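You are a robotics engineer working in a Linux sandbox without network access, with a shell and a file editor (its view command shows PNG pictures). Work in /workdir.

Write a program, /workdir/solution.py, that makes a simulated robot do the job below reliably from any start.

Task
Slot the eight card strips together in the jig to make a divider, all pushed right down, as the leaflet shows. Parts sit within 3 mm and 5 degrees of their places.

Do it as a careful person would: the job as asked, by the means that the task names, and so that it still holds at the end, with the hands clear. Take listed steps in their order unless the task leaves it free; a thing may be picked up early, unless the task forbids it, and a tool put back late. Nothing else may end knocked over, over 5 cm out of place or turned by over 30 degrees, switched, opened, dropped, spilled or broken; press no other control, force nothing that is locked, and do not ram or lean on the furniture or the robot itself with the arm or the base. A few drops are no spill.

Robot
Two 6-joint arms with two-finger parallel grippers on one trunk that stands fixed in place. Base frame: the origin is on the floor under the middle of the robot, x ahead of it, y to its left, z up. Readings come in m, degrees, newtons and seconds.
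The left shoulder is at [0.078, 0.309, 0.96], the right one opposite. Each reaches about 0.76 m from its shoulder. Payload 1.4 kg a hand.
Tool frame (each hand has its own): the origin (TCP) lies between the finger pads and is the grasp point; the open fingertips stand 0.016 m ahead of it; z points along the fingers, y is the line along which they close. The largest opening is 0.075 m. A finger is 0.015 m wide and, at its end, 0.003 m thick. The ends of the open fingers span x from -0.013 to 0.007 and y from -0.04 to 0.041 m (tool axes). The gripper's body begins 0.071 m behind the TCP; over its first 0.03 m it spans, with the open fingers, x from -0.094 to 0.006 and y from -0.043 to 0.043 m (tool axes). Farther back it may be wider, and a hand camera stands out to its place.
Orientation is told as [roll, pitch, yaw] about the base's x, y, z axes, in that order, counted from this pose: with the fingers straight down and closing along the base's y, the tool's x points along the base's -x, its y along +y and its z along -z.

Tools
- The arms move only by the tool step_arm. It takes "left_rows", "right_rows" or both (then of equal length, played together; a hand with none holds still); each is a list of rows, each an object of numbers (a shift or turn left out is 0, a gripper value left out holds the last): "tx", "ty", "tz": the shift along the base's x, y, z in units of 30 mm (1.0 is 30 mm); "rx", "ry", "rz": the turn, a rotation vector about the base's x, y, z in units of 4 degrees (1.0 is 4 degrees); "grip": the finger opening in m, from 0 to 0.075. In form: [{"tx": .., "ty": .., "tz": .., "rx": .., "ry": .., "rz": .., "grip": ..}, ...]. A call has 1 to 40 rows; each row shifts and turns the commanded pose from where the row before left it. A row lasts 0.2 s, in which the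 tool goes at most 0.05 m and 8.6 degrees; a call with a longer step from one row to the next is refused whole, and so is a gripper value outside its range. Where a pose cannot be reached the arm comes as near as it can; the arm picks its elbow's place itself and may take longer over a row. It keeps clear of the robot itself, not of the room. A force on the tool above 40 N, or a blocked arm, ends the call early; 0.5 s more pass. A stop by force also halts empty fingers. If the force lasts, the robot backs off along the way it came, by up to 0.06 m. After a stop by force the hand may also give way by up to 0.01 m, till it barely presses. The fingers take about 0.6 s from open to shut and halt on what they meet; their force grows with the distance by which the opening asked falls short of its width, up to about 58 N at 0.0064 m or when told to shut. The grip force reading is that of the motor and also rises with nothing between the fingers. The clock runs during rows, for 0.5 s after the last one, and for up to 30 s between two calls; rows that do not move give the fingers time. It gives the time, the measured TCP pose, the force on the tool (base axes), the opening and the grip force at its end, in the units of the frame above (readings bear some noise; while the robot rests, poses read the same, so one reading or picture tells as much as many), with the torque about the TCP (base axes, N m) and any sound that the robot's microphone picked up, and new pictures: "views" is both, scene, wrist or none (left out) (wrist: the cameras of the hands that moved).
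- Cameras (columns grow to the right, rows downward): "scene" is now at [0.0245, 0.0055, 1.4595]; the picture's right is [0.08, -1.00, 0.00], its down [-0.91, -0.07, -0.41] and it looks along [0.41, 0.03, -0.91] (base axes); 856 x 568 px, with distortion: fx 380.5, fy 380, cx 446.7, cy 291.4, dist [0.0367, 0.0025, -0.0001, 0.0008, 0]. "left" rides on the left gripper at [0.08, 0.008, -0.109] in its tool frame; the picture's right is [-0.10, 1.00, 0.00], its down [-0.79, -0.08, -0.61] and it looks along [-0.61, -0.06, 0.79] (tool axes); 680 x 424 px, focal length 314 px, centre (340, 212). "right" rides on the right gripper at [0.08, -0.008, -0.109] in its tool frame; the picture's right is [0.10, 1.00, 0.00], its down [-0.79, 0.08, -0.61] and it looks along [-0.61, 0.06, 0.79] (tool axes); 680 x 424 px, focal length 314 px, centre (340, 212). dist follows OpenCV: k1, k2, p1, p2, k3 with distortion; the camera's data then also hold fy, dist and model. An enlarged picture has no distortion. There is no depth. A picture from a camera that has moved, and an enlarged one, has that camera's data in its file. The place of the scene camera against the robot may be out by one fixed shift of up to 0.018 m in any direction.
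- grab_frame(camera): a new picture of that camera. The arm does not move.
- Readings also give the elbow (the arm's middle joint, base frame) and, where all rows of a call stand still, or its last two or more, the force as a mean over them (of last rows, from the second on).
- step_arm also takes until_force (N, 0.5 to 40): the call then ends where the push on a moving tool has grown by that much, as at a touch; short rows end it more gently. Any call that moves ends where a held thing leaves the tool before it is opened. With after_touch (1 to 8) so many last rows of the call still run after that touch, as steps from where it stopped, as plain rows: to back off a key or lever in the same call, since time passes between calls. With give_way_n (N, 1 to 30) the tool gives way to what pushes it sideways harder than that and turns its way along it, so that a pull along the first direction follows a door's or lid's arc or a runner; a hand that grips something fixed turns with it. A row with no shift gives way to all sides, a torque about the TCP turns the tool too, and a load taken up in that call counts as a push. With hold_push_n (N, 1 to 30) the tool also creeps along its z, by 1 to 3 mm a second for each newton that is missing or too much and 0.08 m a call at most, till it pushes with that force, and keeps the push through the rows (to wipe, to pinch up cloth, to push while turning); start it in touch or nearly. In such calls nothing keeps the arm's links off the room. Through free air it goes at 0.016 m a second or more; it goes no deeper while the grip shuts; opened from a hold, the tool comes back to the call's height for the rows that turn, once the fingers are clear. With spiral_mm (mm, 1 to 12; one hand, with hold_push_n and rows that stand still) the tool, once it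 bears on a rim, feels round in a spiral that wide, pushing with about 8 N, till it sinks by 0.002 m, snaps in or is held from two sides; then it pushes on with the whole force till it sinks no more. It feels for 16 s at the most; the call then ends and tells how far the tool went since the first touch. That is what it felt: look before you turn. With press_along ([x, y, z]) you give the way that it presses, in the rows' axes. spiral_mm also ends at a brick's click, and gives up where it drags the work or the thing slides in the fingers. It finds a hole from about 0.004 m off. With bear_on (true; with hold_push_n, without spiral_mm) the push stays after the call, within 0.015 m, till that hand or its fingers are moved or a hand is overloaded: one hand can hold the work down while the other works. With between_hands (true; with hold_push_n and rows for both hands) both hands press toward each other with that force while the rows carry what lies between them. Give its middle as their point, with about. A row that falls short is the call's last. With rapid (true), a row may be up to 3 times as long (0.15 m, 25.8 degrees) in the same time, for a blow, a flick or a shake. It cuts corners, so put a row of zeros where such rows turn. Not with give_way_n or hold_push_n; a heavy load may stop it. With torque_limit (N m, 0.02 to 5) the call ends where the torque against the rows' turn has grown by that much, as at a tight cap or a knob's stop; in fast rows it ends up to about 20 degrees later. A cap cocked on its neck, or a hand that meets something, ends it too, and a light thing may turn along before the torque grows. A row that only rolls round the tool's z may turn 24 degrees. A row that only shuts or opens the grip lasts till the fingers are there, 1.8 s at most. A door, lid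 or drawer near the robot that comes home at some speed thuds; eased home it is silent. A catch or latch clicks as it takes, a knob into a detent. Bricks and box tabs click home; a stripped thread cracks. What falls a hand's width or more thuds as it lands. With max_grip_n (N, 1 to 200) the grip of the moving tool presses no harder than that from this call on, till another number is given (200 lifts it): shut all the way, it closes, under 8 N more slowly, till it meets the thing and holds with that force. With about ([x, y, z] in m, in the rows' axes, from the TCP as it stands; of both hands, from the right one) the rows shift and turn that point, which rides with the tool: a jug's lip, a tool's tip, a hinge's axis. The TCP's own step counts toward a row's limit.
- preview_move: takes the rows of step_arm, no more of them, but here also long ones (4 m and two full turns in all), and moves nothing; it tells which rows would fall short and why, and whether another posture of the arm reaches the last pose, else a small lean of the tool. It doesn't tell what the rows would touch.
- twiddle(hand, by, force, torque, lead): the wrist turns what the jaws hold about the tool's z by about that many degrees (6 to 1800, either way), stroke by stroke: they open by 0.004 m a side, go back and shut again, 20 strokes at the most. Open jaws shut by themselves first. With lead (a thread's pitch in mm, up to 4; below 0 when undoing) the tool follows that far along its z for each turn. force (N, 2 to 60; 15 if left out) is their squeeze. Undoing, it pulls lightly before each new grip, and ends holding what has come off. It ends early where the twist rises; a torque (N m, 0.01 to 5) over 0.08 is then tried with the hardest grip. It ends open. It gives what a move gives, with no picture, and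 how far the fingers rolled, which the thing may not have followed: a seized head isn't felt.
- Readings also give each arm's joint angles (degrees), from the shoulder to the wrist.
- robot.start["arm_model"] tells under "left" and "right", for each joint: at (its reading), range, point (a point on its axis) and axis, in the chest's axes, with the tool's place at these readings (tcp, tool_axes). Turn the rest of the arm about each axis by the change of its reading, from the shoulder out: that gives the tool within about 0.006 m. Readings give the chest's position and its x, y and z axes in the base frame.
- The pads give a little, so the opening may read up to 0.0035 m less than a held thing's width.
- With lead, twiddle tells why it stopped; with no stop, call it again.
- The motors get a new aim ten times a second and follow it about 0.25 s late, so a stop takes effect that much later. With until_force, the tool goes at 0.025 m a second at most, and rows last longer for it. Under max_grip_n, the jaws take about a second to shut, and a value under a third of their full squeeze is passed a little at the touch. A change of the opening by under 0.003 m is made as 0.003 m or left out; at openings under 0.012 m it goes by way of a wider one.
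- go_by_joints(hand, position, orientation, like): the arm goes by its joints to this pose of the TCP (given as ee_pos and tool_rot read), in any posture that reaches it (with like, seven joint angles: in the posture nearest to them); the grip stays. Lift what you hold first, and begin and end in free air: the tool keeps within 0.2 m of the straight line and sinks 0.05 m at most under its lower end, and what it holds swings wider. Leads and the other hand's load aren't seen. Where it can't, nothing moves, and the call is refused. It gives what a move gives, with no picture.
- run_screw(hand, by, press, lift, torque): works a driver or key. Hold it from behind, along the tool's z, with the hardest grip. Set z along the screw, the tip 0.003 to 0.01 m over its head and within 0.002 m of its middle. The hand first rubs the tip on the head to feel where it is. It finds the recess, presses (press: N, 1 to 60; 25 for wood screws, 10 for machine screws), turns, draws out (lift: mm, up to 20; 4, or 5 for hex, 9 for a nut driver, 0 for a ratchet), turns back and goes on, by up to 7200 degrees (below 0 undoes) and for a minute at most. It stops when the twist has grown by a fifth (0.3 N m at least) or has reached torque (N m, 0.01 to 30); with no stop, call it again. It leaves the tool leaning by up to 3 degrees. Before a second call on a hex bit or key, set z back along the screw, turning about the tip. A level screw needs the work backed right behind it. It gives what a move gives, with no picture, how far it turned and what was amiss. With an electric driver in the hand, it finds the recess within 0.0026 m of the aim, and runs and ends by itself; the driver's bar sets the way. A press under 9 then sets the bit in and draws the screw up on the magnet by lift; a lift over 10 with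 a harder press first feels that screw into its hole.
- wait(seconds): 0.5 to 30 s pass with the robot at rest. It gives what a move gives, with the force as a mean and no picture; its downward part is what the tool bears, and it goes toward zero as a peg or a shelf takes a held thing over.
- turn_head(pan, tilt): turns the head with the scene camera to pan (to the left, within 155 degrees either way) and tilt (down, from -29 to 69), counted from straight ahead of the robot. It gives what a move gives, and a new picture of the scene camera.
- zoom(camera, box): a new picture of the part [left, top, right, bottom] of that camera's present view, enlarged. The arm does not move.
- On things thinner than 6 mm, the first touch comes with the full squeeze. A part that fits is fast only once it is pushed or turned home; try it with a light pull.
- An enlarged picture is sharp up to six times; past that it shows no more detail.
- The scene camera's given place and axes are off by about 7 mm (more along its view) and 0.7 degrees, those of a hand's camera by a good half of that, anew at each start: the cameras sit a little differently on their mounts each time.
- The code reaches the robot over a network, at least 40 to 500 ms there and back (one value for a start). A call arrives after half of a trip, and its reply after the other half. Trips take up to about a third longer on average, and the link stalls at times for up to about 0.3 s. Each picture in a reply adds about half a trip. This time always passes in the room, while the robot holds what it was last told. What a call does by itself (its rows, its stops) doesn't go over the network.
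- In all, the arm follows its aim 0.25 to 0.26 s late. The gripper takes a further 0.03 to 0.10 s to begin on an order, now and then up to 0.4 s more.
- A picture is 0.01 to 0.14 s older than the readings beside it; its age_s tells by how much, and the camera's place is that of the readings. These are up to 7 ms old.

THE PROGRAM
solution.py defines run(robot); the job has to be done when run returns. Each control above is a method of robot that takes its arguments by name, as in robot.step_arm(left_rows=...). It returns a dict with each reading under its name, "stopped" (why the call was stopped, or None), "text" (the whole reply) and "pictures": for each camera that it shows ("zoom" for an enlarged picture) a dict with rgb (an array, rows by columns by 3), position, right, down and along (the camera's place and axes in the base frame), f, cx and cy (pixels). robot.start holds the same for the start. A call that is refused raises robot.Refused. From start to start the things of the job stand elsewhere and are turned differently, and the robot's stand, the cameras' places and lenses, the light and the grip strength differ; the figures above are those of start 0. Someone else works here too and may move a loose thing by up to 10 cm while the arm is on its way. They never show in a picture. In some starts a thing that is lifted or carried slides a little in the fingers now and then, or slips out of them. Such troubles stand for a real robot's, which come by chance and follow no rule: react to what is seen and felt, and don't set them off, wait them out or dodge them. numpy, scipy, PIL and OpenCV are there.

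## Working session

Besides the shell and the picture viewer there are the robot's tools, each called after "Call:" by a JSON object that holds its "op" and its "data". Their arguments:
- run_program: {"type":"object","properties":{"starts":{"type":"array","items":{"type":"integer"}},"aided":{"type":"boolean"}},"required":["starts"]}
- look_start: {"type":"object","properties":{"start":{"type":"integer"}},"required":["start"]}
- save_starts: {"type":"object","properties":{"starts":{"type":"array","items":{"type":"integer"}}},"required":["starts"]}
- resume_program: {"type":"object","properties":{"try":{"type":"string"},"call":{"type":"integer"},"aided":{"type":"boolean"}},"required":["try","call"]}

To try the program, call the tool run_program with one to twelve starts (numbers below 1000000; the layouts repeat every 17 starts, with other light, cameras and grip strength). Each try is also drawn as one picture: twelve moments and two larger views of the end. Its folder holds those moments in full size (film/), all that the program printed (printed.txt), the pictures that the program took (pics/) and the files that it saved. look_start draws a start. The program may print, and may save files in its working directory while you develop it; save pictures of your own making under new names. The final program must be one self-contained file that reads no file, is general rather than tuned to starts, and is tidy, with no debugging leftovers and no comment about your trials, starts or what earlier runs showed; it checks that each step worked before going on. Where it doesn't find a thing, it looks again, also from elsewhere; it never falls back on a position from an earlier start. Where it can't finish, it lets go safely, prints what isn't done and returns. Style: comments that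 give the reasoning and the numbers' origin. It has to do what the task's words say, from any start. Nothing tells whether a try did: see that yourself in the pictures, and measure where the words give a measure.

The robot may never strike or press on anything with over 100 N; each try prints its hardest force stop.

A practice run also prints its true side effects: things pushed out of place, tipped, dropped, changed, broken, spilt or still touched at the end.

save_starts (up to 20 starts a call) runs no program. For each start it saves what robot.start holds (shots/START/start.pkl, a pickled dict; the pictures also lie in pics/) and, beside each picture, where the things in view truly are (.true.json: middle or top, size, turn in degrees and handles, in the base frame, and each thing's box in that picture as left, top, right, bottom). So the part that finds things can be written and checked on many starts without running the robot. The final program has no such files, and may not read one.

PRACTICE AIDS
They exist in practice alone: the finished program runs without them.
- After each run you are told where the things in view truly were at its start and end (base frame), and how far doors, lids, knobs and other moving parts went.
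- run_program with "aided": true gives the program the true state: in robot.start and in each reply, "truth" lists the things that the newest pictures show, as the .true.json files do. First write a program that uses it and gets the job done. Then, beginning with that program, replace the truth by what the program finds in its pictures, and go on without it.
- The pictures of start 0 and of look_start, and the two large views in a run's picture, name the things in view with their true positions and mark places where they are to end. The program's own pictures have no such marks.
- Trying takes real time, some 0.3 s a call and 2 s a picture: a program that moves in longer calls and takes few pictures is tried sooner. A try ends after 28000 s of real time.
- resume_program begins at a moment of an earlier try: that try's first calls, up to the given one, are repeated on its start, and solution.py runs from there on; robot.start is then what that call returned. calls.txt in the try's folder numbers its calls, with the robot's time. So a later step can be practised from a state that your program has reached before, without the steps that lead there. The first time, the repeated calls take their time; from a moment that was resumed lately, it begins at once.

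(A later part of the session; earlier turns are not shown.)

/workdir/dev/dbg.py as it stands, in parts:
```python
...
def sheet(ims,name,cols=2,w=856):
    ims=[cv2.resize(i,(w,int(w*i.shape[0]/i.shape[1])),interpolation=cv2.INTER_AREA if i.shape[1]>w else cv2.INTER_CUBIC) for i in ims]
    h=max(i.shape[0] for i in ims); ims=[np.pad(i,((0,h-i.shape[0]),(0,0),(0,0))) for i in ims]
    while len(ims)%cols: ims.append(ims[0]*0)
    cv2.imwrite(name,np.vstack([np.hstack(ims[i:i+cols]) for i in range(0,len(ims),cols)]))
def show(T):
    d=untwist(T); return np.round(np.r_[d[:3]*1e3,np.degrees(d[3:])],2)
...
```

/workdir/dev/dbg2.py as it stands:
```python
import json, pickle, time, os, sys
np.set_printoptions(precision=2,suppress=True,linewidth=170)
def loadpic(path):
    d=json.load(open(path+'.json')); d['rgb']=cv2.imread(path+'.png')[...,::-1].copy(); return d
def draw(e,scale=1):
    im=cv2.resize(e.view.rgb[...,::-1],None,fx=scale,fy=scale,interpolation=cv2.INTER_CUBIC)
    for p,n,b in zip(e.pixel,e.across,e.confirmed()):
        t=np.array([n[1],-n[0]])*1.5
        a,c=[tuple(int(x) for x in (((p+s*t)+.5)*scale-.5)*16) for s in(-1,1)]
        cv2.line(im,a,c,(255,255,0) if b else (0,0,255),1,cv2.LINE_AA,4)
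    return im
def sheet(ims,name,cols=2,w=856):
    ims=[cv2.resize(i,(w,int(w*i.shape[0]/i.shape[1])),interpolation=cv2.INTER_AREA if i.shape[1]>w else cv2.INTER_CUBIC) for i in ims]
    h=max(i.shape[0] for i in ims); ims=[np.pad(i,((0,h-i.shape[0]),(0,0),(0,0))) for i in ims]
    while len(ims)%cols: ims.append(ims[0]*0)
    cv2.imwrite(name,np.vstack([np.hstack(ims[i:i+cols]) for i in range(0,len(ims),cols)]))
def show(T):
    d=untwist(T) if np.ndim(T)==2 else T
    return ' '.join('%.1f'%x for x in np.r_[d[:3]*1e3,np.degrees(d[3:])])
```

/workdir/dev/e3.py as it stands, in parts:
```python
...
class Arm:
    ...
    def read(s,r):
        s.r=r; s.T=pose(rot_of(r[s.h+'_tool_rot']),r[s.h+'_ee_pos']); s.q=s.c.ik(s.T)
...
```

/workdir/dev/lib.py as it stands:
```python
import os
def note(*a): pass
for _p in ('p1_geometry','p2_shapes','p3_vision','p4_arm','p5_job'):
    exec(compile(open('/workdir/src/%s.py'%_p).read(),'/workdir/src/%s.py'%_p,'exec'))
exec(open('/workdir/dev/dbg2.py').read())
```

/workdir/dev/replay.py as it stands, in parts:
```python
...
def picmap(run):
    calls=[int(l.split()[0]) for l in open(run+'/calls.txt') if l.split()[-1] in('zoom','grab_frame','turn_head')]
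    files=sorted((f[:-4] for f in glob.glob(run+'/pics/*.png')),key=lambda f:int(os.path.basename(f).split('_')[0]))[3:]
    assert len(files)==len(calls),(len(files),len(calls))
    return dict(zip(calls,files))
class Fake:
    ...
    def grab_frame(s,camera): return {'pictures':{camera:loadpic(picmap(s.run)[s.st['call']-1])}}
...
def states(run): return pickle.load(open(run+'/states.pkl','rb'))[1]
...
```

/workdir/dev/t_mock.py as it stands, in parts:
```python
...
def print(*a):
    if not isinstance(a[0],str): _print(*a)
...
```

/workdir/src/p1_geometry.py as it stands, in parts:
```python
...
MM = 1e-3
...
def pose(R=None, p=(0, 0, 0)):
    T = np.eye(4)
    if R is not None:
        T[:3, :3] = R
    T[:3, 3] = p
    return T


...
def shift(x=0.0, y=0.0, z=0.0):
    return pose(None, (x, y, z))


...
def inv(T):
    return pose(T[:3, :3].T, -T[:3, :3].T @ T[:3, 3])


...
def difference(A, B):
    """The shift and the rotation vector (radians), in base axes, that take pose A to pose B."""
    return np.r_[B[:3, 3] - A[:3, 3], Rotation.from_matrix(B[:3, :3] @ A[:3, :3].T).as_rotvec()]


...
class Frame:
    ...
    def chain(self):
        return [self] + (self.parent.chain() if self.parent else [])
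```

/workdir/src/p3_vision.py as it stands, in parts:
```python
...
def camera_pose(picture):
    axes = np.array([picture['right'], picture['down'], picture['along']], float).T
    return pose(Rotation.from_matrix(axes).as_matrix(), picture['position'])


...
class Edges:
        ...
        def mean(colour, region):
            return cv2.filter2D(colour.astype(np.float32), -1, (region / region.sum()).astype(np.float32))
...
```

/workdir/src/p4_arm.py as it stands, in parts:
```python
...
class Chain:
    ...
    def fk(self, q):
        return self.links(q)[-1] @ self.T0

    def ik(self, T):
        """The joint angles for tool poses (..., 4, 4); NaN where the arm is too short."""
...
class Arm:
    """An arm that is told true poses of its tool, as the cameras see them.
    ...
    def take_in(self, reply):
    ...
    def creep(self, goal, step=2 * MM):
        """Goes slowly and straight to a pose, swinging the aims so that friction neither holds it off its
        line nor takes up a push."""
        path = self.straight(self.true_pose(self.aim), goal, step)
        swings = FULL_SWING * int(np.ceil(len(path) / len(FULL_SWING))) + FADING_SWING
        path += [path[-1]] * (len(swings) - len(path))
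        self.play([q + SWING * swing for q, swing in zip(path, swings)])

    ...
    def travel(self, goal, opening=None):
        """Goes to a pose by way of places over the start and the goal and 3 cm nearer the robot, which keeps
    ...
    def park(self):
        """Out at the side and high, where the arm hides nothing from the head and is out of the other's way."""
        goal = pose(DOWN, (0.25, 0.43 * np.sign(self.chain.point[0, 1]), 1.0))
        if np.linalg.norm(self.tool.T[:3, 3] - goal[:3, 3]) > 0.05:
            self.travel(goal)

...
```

```bash
cd /workdir && for x in "41 59" "42 138" "44 180" "45 146"; do set -- $x; echo "== $1"; n=$(grep -n "^\[$2 .*SLID" runs/016_start$1/log.txt | cut -d: -f1); sed -n "$((n-9)),$((n+8))p" runs/016_start$1/log.txt | grep -v "reach\|plan" | cut -c1-200; done
```

```text
== 41
[41 87] look 9 l blue 0.94(540)/0.94(1059) dtool 0.4 0.7 -1.6 -0.3 0.1 -0.1 | ds [0.0,-0.0] 0.0 | loose 1.00(74)/0.87(151) 
[43 92]   settle 1 0.2 -0.7 1.4 0.1 -0.1 0.2
[45 92] look 10 l blue 0.92(626)/0.94(936) dtool -0.2 -0.0 0.2 -0.1 0.0 -0.0 | ds [0.0,-0.0] 0.0 | loose 0.96(92)/0.86(109) 
[46 95] gripped 0.001 [-0.6  0.1  0.3] err [ 0.65 -0.12 -0.06  0.23  1.82 -1.58] [5.0,7.6,-3.9]
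[50 103] look 11 l jig 0.92(223)/0.82(472) dtool 0.6 -1.3 -0.2 0.2 -0.1 -0.0 | ds [-0.0,0.0] 0.0 | held 0.81(79)/0.78(199) 0.0 -0.3 -0.1 -0.2 -0.0 -0.3  
[50 103] shown 0 True
[53 108] look 12 l jig 0.90(214)/0.85(588) dtool -3.6 0.6 -4.3 0.1 0.5 0.3 | ds [-0.0,-0.1] -0.0 | held 0.80(82)/0.86(196) -0.5 -0.3 -1.0 -0.3 0.7 0.0  
[57 120]   settle 4 -0.0 -1.1 -0.3 0.1 0.0 0.0
[59 120] SLID 49 1.1 0.2 -5.5 -0.0 -0.6 0.2 0.80(189)
[59 120] look 13 l jig 0.90(193)/0.82(574) dtool 3.5 0.8 3.6 0.1 -0.2 -0.3 | ds [0.0,0.0] -0.0 | held 0.93(69)/0.80(189) 1.1 0.2 -5.5 -0.0 -0.6 0.2  
[59 120]   miss [[-3.3,-2.9,33.5],[-3.3,-3.1,31.5]]
[60 124]   settle 1 0.5 0.5 -2.6 0.1 0.2 -0.0
[62 124] look 14 l jig 0.92(193)/0.83(538) dtool 0.9 -1.2 1.4 0.2 0.1 -0.1 | ds [0.1,0.1] 0.0 | held 0.90(68)/0.86(189) 0.7 0.1 0.9 -0.2 -0.4 0.2  
[62 124]   miss [[-1.7,-0.8,34.4],[-1.7,-0.5,34.4]]
[65 132]   settle 3 -0.2 0.1 -0.9 0.1 0.1 -0.1
[66 137]   down 6 [[-0.5,-0.3,13.8],[-0.5,-0.4,12.5]] [-1.3  0.4 -0.2] m1.49
[67 140]   down -10 [[-1.8,-1.0,3.4],[-1.8,-0.6,1.5]] [-0.2 -0.3  2.5] m1.55
== 42
[126 250]   miss [[2.2,-0.4,36.5],[2.2,-0.5,37.9]]
[127 254]   settle 1 0.1 0.7 -1.7 0.2 0.3 -0.0
[128 259]   down 6 [[-0.1,0.2,8.2],[-0.1,0.1,8.2]] [ 0.1 -0.8  0.2] m1.96
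[129 261]   down -10 [[0.5,-0.5,3.8],[0.5,-0.4,5.5]] [-1.9  0.7  4.6] m2.04
[131 261] look 29 l jig 0.94(428)/0.97(781) dtool 0.1 -0.1 1.0 -0.0 -0.1 -0.0 | ds [0.1,-0.0] -0.0 | held 0.88(83)/0.91(78) 0.5 -0.1 -0.5 -0.0 -0.1 -0.1  
[131 261]   miss [[1.1,-0.6,3.9],[1.1,-0.7,6.4]]
[132 264]   down -25 [[0.6,-0.8,3.1],[0.6,-0.9,4.6]] [ 0.   0.1 10.4] m2.05
[134 264] look 30 l jig 0.94(431)/0.98(780) dtool 0.2 0.1 0.8 0.0 0.0 0.1 | ds [0.0,0.0] -0.0 | held 0.88(83)/0.91(79) -0.0 0.0 -0.1 0.0 -0.0 -0.0  
[134 264]   miss [[0.6,-0.8,3.7],[0.6,-0.7,5.1]]
[138 275] SLID 22 0.3 0.0 -6.7 0.0 -0.2 0.0 0.79(184)
[138 275] look 31 l jig 0.86(455)/0.97(651) dtool -0.4 0.2 -0.5 -0.0 -0.2 0.0 | ds [-0.1,0.0] -0.0 | held 0.81(78)/0.79(184) 0.1 0.4 -4.5 0.3 0.5 0.1  
[138 275] shown 0 True
[141 282] look 32 l jig 0.97(360)/0.97(806) dtool 0.5 0.4 0.1 -0.0 -0.1 0.0 | ds [0.0,0.0] 0.0 | held 0.69(78)/0.83(93) 0.0 0.0 0.1 0.1 -0.1 -0.0  
[142 287]   settle 1 0.1 1.1 1.1 0.1 -0.1 0.0
[144 287] look 33 l jig 0.95(434)/0.97(771) dtool 0.4 -0.3 0.1 0.0 -0.0 -0.0 | ds [-0.0,-0.0] -0.0 | held 0.65(78)/0.91(90) 0.1 -0.1 -0.3 -0.0 0.1 0.0  
[144 287]   miss [[0.6,0.8,35.4],[0.6,0.9,35.6]]
[145 293]   down 6 [[0.2,0.2,8.6],[0.2,0.0,8.8]] [-1.8  0.2 -1.1] m1.96
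[146 295]   down -10 [[0.5,0.0,-0.1],[0.5,0.1,0.2]] [ 0.9 -0.5  3.4] m2.05
== 44
[162 306] look 39 l jig 0.94(550)/0.93(541) dtool 0.4 0.0 -0.7 0.2 -0.0 0.2 | ds [-0.0,0.0] -0.0 
[162 306] released 0.96 rise 1.4
[166 320] look 40 r grey 0.94(448)/0.98(1096) dtool -0.2 -1.1 2.1 0.6 -0.3 -0.0 | ds [-0.0,0.0] -0.0 | loose 0.98(54)/1.00(96) 
[170 331]   settle 3 0.1 -0.3 0.5 0.0 -0.1 -0.2
[172 331] look 41 r grey 0.92(476)/0.98(1003) dtool 0.2 -0.3 0.6 0.1 0.2 -0.1 | ds [-0.0,-0.0] 0.0 | loose 0.94(78)/1.00(73) 
[173 333] gripped 0.001 [-1.7 -0.4 -0.8] err [-0.77 -0.55  0.11 -1.6  -0.73  2.64] [-13.3,-6.6,-1.9]
[177 344] look 42 r jig 0.93(369)/0.94(813) dtool -2.9 1.3 -1.9 -0.7 -0.5 -0.2 | ds [-0.0,0.0] 0.0 | held 0.77(70)/0.90(173) 1.0 0.4 -0.6 0.4 -0.1 -0.4  
[177 344] shown 0 True
[180 350] SLID 29 -6.1 0.3 -3.4 -0.2 3.7 0.5 0.22(162)
[180 350] look 43 r jig 0.93(420)/0.94(1094) dtool 2.6 1.4 7.2 0.7 -1.1 -0.0 | ds [0.0,0.0] -0.0 | held 0.89(65)/0.22(162) -6.1 0.3 -3.4 -0.2 3.7 0.5  
[182 357]   settle 2 0.4 -0.6 -0.4 -0.1 0.1 -0.2
[184 357] SLID 134 5.8 0.0 4.5 0.5 -4.2 -0.4 0.81(151)
[184 357] look 44 r jig 0.94(475)/0.94(1041) dtool -3.4 -0.9 -6.7 -0.8 1.1 0.2 | ds [-0.0,-0.0] 0.0 | held 0.86(71)/0.81(151) 5.8 0.0 4.5 0.5 -4.2 -0.4  
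[184 357]   miss [[-1.6,-1.6,64.6],[-1.8,-3.1,55.4]]
[187 366]   settle 3 0.7 -0.2 2.6 0.2 -0.1 0.0
[189 366] look 45 r jig 0.94(446)/0.95(1066) dtool 0.2 -2.1 -0.5 -0.0 0.0 -0.2 | ds [-0.0,0.0] -0.0 | held 0.92(72)/0.88(154) -0.0 -0.0 0.0 0.1 0.0 -0.1  
[189 366]   miss [[1.4,2.4,65.1],[1.4,1.6,64.5]]
== 45
[131 227] look 32 l blue 0.91(540)/0.96(879) dtool 0.4 -0.7 -0.4 -0.1 -0.2 0.1 | ds [0.1,0.1] -0.0 | loose 0.96(89)/0.92(205) 
[133 232]   settle 1 -0.8 -0.5 2.7 -0.1 -0.2 0.0
[135 232] look 33 l blue 0.91(590)/0.96(768) dtool -0.3 -0.6 -0.3 -0.2 -0.1 -0.2 | ds [0.0,-0.0] -0.0 | loose 0.88(93)/0.86(148) 
[136 235]   settle 1 -1.3 -0.6 -1.9 -0.1 0.3 -0.0
[138 235] look 34 l blue 0.90(585)/0.97(759) dtool -0.1 -0.0 -0.1 -0.1 -0.0 -0.0 | ds [0.0,0.0] 0.0 | loose 0.87(94)/0.90(138) 
[139 238]   settle 1 -1.0 -0.9 -2.4 0.0 0.2 -0.0
[141 238] look 35 l blue 0.90(590)/0.97(760) dtool 0.2 -0.0 -0.0 -0.1 0.0 -0.0 | ds [0.0,-0.0] 0.0 | loose 0.87(93)/0.90(140) 
[142 240] gripped 0.001 [1.5 1.5 0.4] err [-0.75 -0.47  0.51 -2.06 -0.73  2.38] [-29.0,4.0,-1.5]
[146 248] SLID 30 3.5 0.0 -1.4 0.1 -4.3 -0.4 0.87(149)
[146 248] look 36 l jig 0.84(496)/0.96(624) dtool -0.4 -1.2 -0.7 0.2 -0.6 0.1 | ds [-0.0,-0.0] -0.0 | held 0.70(99)/0.87(149) 3.5 0.0 -1.4 0.1 -4.3 -0.4  
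[146 248] shown 0 True
[149 254] look 37 l jig 0.84(518)/0.97(786) dtool 0.5 -1.1 -0.7 -0.1 -0.7 0.2 | ds [0.0,0.1] 0.0 | held 0.80(92)/0.84(103) -0.4 0.1 0.5 0.0 0.2 0.1  
[150 260]   settle 1 1.1 0.6 -0.6 0.2 -0.1 -0.1
[152 260] look 38 l jig 0.92(517)/0.96(745) dtool -0.4 0.9 -0.1 0.1 0.1 -0.1 | ds [0.0,0.0] 0.0 | held 0.72(94)/0.81(95) 0.3 -0.1 -0.3 -0.1 -0.1 0.0  
[152 260]   miss [[0.5,2.1,33.7],[0.5,1.5,33.7]]
[154 266]   settle 2 -0.8 0.7 -1.0 0.2 0.3 -0.1
[155 270]   down 6 [[0.4,0.2,8.9],[0.4,-0.0,9.5]] [-0.4 -0.3 -0.1] m0.93
```

```bash
cd /workdir && python - <<'E'
exec(open('dev/lib.py').read())
sheet([cv2.imread('runs/016_start44/fits/%03d.jpg'%k) for k in (42,43,44)],'view/s.jpg',1,1600)
exec(open('dev/replay.py').read())
SS=states('runs/016_start44')
for st in SS[40:46]: print(st['n'],st['q'],st['errors'][:6],st['errors'][6:]*1e3)
E
```

```text
41 [  8.9   21.05 130.23  -2.04 103.55  16.61] [-0.67 -0.41 -0.14 -1.66 -0.67  2.58] [-15.03  -6.94  -2.89]
42 [ 39.67  57.83  37.65  66.4   60.33 -58.73] [-0.71 -0.2  -0.36 -1.09 -0.36  2.28] [-13.34  -4.54  -3.26]
43 [ 33.23  68.12  23.75  57.25  74.72 -25.56] [-0.38  0.04 -0.57 -1.09  0.23  2.52] [-14.59  -5.05  -3.25]
44 [ 32.91  60.39  43.93  43.29  73.82 -24.  ] [-0.43 -1.86  0.4  -1.47  0.27  2.5 ] [-13.16  -3.7  -10.33]
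45 [ 33.27  65.65  31.61  52.55  75.43 -25.22] [-0.06 -0.61  0.64 -1.6   0.44  2.64] [-12.85  -6.22  -3.01]
46 [ 33.61  66.59  44.52  38.95  75.63 -25.17] [-0.59  0.11 -0.37 -1.24  0.3   2.38] [-16.55  -4.6   -1.69]
```

View /workdir/view/s.jpg

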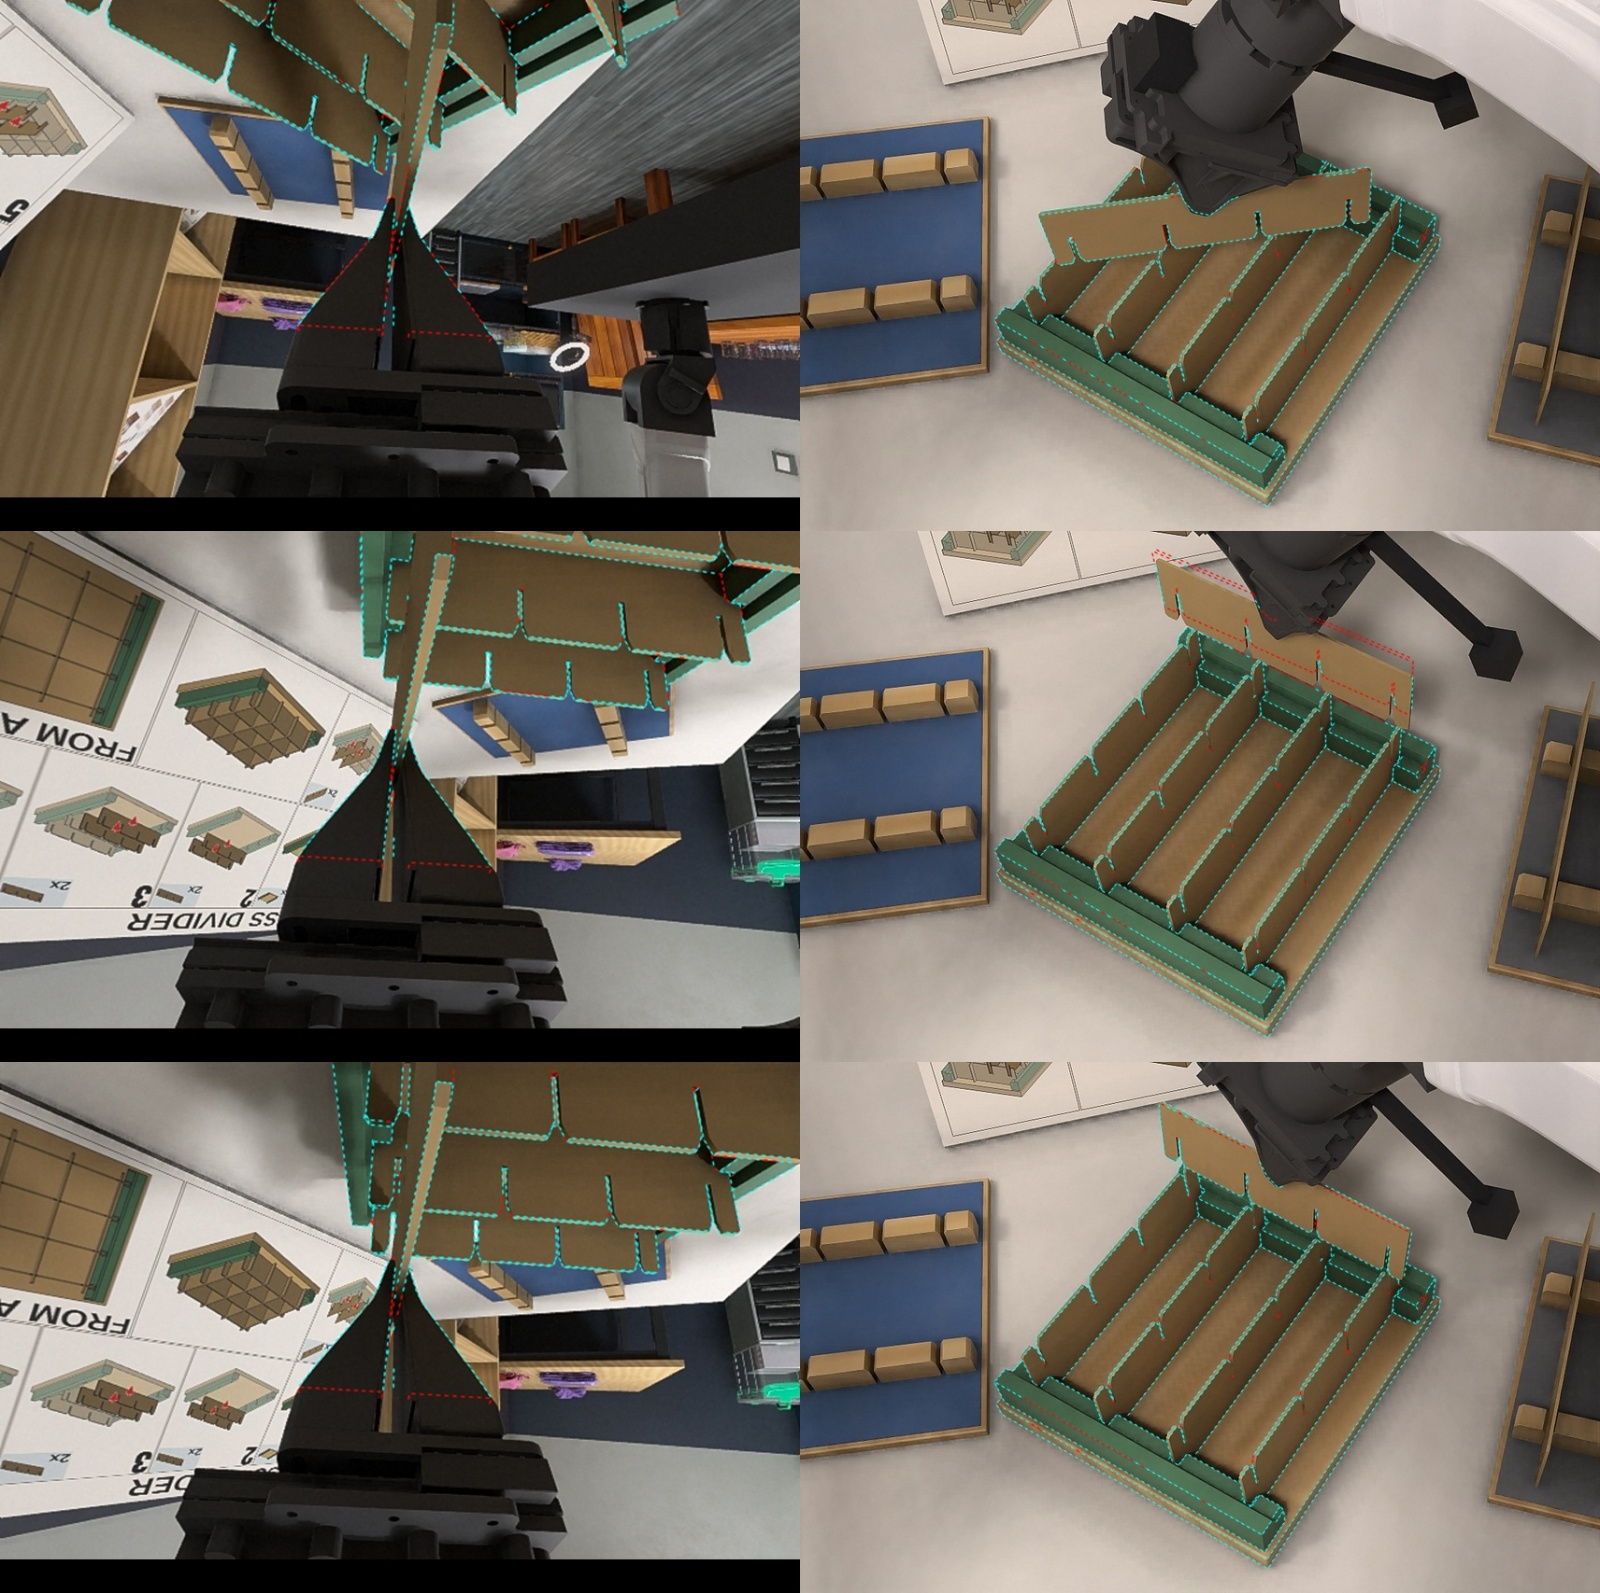

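```bash
cd /workdir && cat > dev/t_still.py <<'E'
exec(open('dev/replay.py').read())
for run in sys.argv[1:]:
    SS=states(run); arms={n:Arm(Fake(run,SS[0]),n) for n in('left','right')}; D=[]
    for st in SS:
        if np.isnan(st['q']).any(): continue
        a=arms[st['arm']]; p=json.load(open(picmap(run)[st['call']-1]+'.json'))
        D.append((st['arm'],inv(a.chain.fk(st['q']))@camera_pose(p),st,p['age_s'],camera_pose(p)))
    out=[]
    for n in('left','right'):
        E=[d for d in D if d[0]==n]
        if not E: continue
        M=pose(Rotation.from_matrix([d[1][:3,:3] for d in E]).mean().as_matrix(),np.median([d[1][:3,3] for d in E],0))
        for d in E:
            x=difference(arms[n].chain.fk(d[2]['q']),d[4]@inv(M)); m=np.linalg.norm(x[:3])*1e3
            out.append(m)
            if m>1.0: print('  ',d[2]['n'],n,'far'*d[2]['far'],show(x),'q',d[2]['q'],'dq',arms[n].chain.ik(d[4]@inv(M))-d[2]['q'],'age',d[3])
    print(run,len(out),'median %.2f'%np.median(out),flush=True)
E
python dev/t_still.py runs/016_start{44,41,50,46,42} 2>&1 | cut -c1-200
```

```text
   5 left far -1.1 -0.3 0.1 -0.0 0.0 -0.0 q [ 31.24  34.55  89.83  60.47  88.71 -69.5 ] dq [ 0.11 -0.19  0.27 -0.09 -0.03  0.06] age 0.098
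   7 left  -1.2 -0.0 -0.0 -0.0 0.0 0.0 q [ 31.16  43.39  93.69  47.85  89.77 -69.69] dq [ 0.08 -0.17  0.32 -0.14 -0.03  0.09] age 0.113
   8 left  -1.2 -0.1 -0.2 -0.1 0.0 0.0 q [ 30.4   33.37 101.83  50.1   89.86 -91.82] dq [ 0.07 -0.17  0.32 -0.16 -0.07  0.08] age 0.115
   1 right far -0.9 -0.8 -1.8 -0.3 0.3 0.0 q [42.81 60.09 32.76 70.35 90.    0.01] dq [0.01 0.04 0.3  0.03 0.03 0.  ] age 0.121
   43 right far -1.6 -1.0 -3.6 -0.3 0.3 -0.1 q [ 33.23  68.12  23.75  57.25  74.72 -25.56] dq [ 0.03 -0.88  2.43 -1.14  0.09  0.08] age 0.108
   65 right far -1.5 -0.6 -2.6 -0.3 0.5 0.0 q [ 41.79  60.13  30.03  76.58  68.93 -59.37] dq [ 0.04  0.26  0.03  0.28 -0.09  0.04] age 0.095
runs/016_start44 69 median 0.42
   12 left far -2.6 0.5 -4.2 0.2 0.7 -0.0 q [ 17.78  63.87  28.26  76.29  78.9  -34.45] dq [ 0.04 -0.13  1.19 -0.31  0.    0.  ] age 0.034
   14 left  0.8 -0.4 1.1 -0.1 -0.2 -0.0 q [ 17.87  59.3   44.98  63.29  79.07 -34.6 ] dq [ 0.   -0.   -0.25  0.03 -0.03 -0.01] age 0.05
   60 right far 1.8 1.4 4.3 0.5 -0.5 -0.0 q [ 40.7   65.27  21.04  78.56  68.47 -55.04] dq [-0.02  1.32 -3.55  1.53 -0.04  0.01] age 0.034
   62 right  1.1 0.6 1.9 0.2 -0.2 0.0 q [39.97 61.49 36.13 56.57 92.52  8.08] dq [-0.04  0.06 -0.47  0.09 -0.09 -0.06] age 0.044
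runs/016_start41 65 median 0.41
   16 left  -0.9 0.7 -1.6 0.1 0.2 -0.0 q [31.13 66.09 40.41 39.46 82.77 -9.24] dq [-0.   -0.05  0.34 -0.04  0.   -0.01] age 0.016
   19 left far -1.2 0.1 -0.7 0.0 0.1 -0.0 q [ 35.61  62.58  29.59  70.7   57.61 -60.07] dq [ 0.06 -0.58  1.27 -0.64 -0.03  0.07] age 0.016
runs/016_start50 76 median 0.40
   3 left far 0.7 -0.5 0.7 -0.1 -0.1 -0.1 q [36.47 61.94 30.39 72.57 90.   -0.03] dq [ 0.01  0.35 -0.85  0.36 -0.   -0.05] age 0.028
   7 left far 0.1 -0.9 0.8 -0.1 -0.0 -0.0 q [ 35.6   62.46  24.16  69.94  64.78 -57.02] dq [ 0.06  0.69 -1.54  0.77 -0.04  0.03] age 0.033
   8 left far 0.3 -1.0 0.4 -0.1 -0.0 0.0 q [ 36.54  51.46  46.87  48.21  74.24 -31.99] dq [ 0.06  0.18 -0.38  0.09 -0.    0.08] age 0.045
   18 left far -0.2 -1.1 -0.1 -0.1 0.0 0.0 q [ 36.81  63.74  19.99  73.89  68.36 -57.46] dq [ 0.09  0.57 -1.13  0.47 -0.01  0.15] age 0.032
   19 left far -3.6 2.3 -8.5 0.8 1.2 0.0 q [ 37.84  52.93  42.47  54.63  76.14 -31.49] dq [ 0.03  0.22  1.04  0.14 -0.02  0.09] age 0.054
runs/016_start46 53 median 0.32
   11 left far -0.2 0.4 -2.7 0.2 0.2 -0.0 q [49.37 62.83 30.94 77.13 94.99 41.75] dq [-0.01  0.14  0.32 -0.22 -0.01 -0.03] age 0.041
   24 left far 1.8 -0.1 -0.3 0.1 -0.4 -0.1 q [-4.11 65.59 31.64 75.95 87.77 -5.18] dq [ 0.06  0.13 -0.21 -0.29  0.07 -0.02] age 0.033
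runs/016_start42 79 median 0.32
```

```bash
cd /workdir && cat src/p1_geometry.py src/p2_shapes.py src/p3_vision.py src/p4_arm.py > solution.py && cat >> solution.py <<'E'

def note(*a): pass
np.set_printoptions(precision=2,suppress=True,linewidth=170)
def run(robot):
    out=open('log.txt','w',buffering=1)
    for name,sg in (('left',1),('right',-1)):
        arm=Arm(robot,name)
        def watch(tag,n=3):
            s=[]
            for k in range(n+1):
                if k: arm.take_in(robot.wait(seconds=.5))
                d=difference(arm.chain.fk(arm.aim),arm.read)
                s.append('%5.1f %5.1f'%(np.hypot(*d[:2])*1e3,d[2]*1e3))
            print('%-8s'%tag,' | '.join(s),' dq',arm.q-arm.aim,file=out)
        for q in ([-35,40,80,25,90,0],[-35,55,45,50,90,0],[-35,60,33,62,80,30],[-40,62,26,70,70,50]):
            q=np.array(q,float)*[sg,1,1,1,1,1]
            T=arm.chain.fk(q); print(name,q,T[:3,3],file=out)
            if T[2,3]<.9:
                while arm.chain.fk(q)[2,3]<.9: q[1]-=.5
                T=arm.chain.fk(q)
            arm.travel(T); watch('travel')
            for k in range(3):
                G=shift(z=-.006*(k%2)-.01)@T
                arm.creep(G,4*MM); watch('creep')
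        arm.park()
    r=robot.grab_frame(camera='left'); print(list(r))
E
echo ok
```

```text
ok
```

Call:
{"op": "run_program", "data": {"starts": [50,41], "aided": true}}

```text
start 50: the program ran to its end; ended at 210 s after 131 calls; force stops 0; side effects: none; picture: runs/017_start50/film.png
truly, at the start (base frame, m): divider jig middle [0.555, -0.089, 0.763], turned -21.0 degrees; divider strip middle [0.526, 0.275, 0.777], turned 4.0 degrees; divider strip middle [0.529, 0.231, 0.777], turned 4.0 degrees; divider strip middle [0.532, 0.187, 0.777], turned 4.0 degrees; divider strip middle [0.536, 0.143, 0.777], turned 4.0 degrees; divider strip middle [0.587, -0.298, 0.777], turned -11.0 degrees; divider strip middle [0.578, -0.341, 0.777], turned -11.0 degrees; divider strip middle [0.569, -0.385, 0.777], turned -11.0 degrees; divider strip middle [0.561, -0.428, 0.777], turned -11.0 degrees; grey strip rack middle [0.574, -0.363, 0.754], turned -101.0 degrees; blue strip rack middle [0.531, 0.209, 0.754], turned -86.0 degrees
truly, at the end (base frame, m): divider jig middle [0.555, -0.089, 0.763], turned -21.0 degrees; divider strip middle [0.526, 0.275, 0.777], turned 4.0 degrees; divider strip middle [0.529, 0.231, 0.777], turned 4.0 degrees; divider strip middle [0.532, 0.187, 0.777], turned 4.0 degrees; divider strip middle [0.536, 0.143, 0.777], turned 4.0 degrees; divider strip middle [0.587, -0.298, 0.777], turned -11.0 degrees; divider strip middle [0.578, -0.341, 0.777], turned -11.0 degrees; divider strip middle [0.569, -0.385, 0.777], turned -11.0 degrees; divider strip middle [0.561, -0.428, 0.777], turned -11.0 degrees; grey strip rack middle [0.574, -0.363, 0.754], turned -101.0 degrees; blue strip rack middle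 [0.531, 0.209, 0.754], turned -86.0 degrees
['stopped', 'text', 'taken', 'truth', 'pictures']

start 41: the program ran to its end; ended at 213 s after 131 calls; force stops 0; side effects: none; picture: runs/017_start41/film.png
truly, at the start (base frame, m): divider jig middle [0.509, 0.102, 0.763], turned 78.0 degrees; divider strip middle [0.52, 0.421, 0.777], turned 2.0 degrees; divider strip middle [0.522, 0.377, 0.777], turned 2.0 degrees; divider strip middle [0.524, 0.333, 0.777], turned 2.0 degrees; divider strip middle [0.526, 0.289, 0.777], turned 2.0 degrees; divider strip middle [0.552, -0.112, 0.777], turned 14.0 degrees; divider strip middle [0.562, -0.154, 0.777], turned 14.0 degrees; divider strip middle [0.573, -0.197, 0.777], turned 14.0 degrees; divider strip middle [0.583, -0.24, 0.777], turned 14.0 degrees; blue strip rack middle [0.523, 0.355, 0.754], turned -88.0 degrees; large taped parcel middle [0.35, -0.83, 0.829], turned -2.0 degrees; grey strip rack middle [0.567, -0.176, 0.754], turned -76.0 degrees
truly, at the end (base frame, m): divider jig middle [0.509, 0.102, 0.763], turned 78.0 degrees; divider strip middle [0.52, 0.421, 0.777], turned 2.0 degrees; divider strip middle [0.522, 0.377, 0.777], turned 2.0 degrees; divider strip middle [0.524, 0.333, 0.777], turned 2.0 degrees; divider strip middle [0.526, 0.289, 0.777], turned 2.0 degrees; divider strip middle [0.552, -0.112, 0.777], turned 14.0 degrees; divider strip middle [0.562, -0.154, 0.777], turned 14.0 degrees; divider strip middle [0.573, -0.197, 0.777], turned 14.0 degrees; divider strip middle [0.583, -0.24, 0.777], turned 14.0 degrees; blue strip rack middle [0.523, 0.355, 0.754], turned -88.0 degrees; large taped parcel middle [0.35, -0.83, 0.829], turned -2.0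 degrees
['stopped', 'text', 'taken', 'truth', 'pictures']
```

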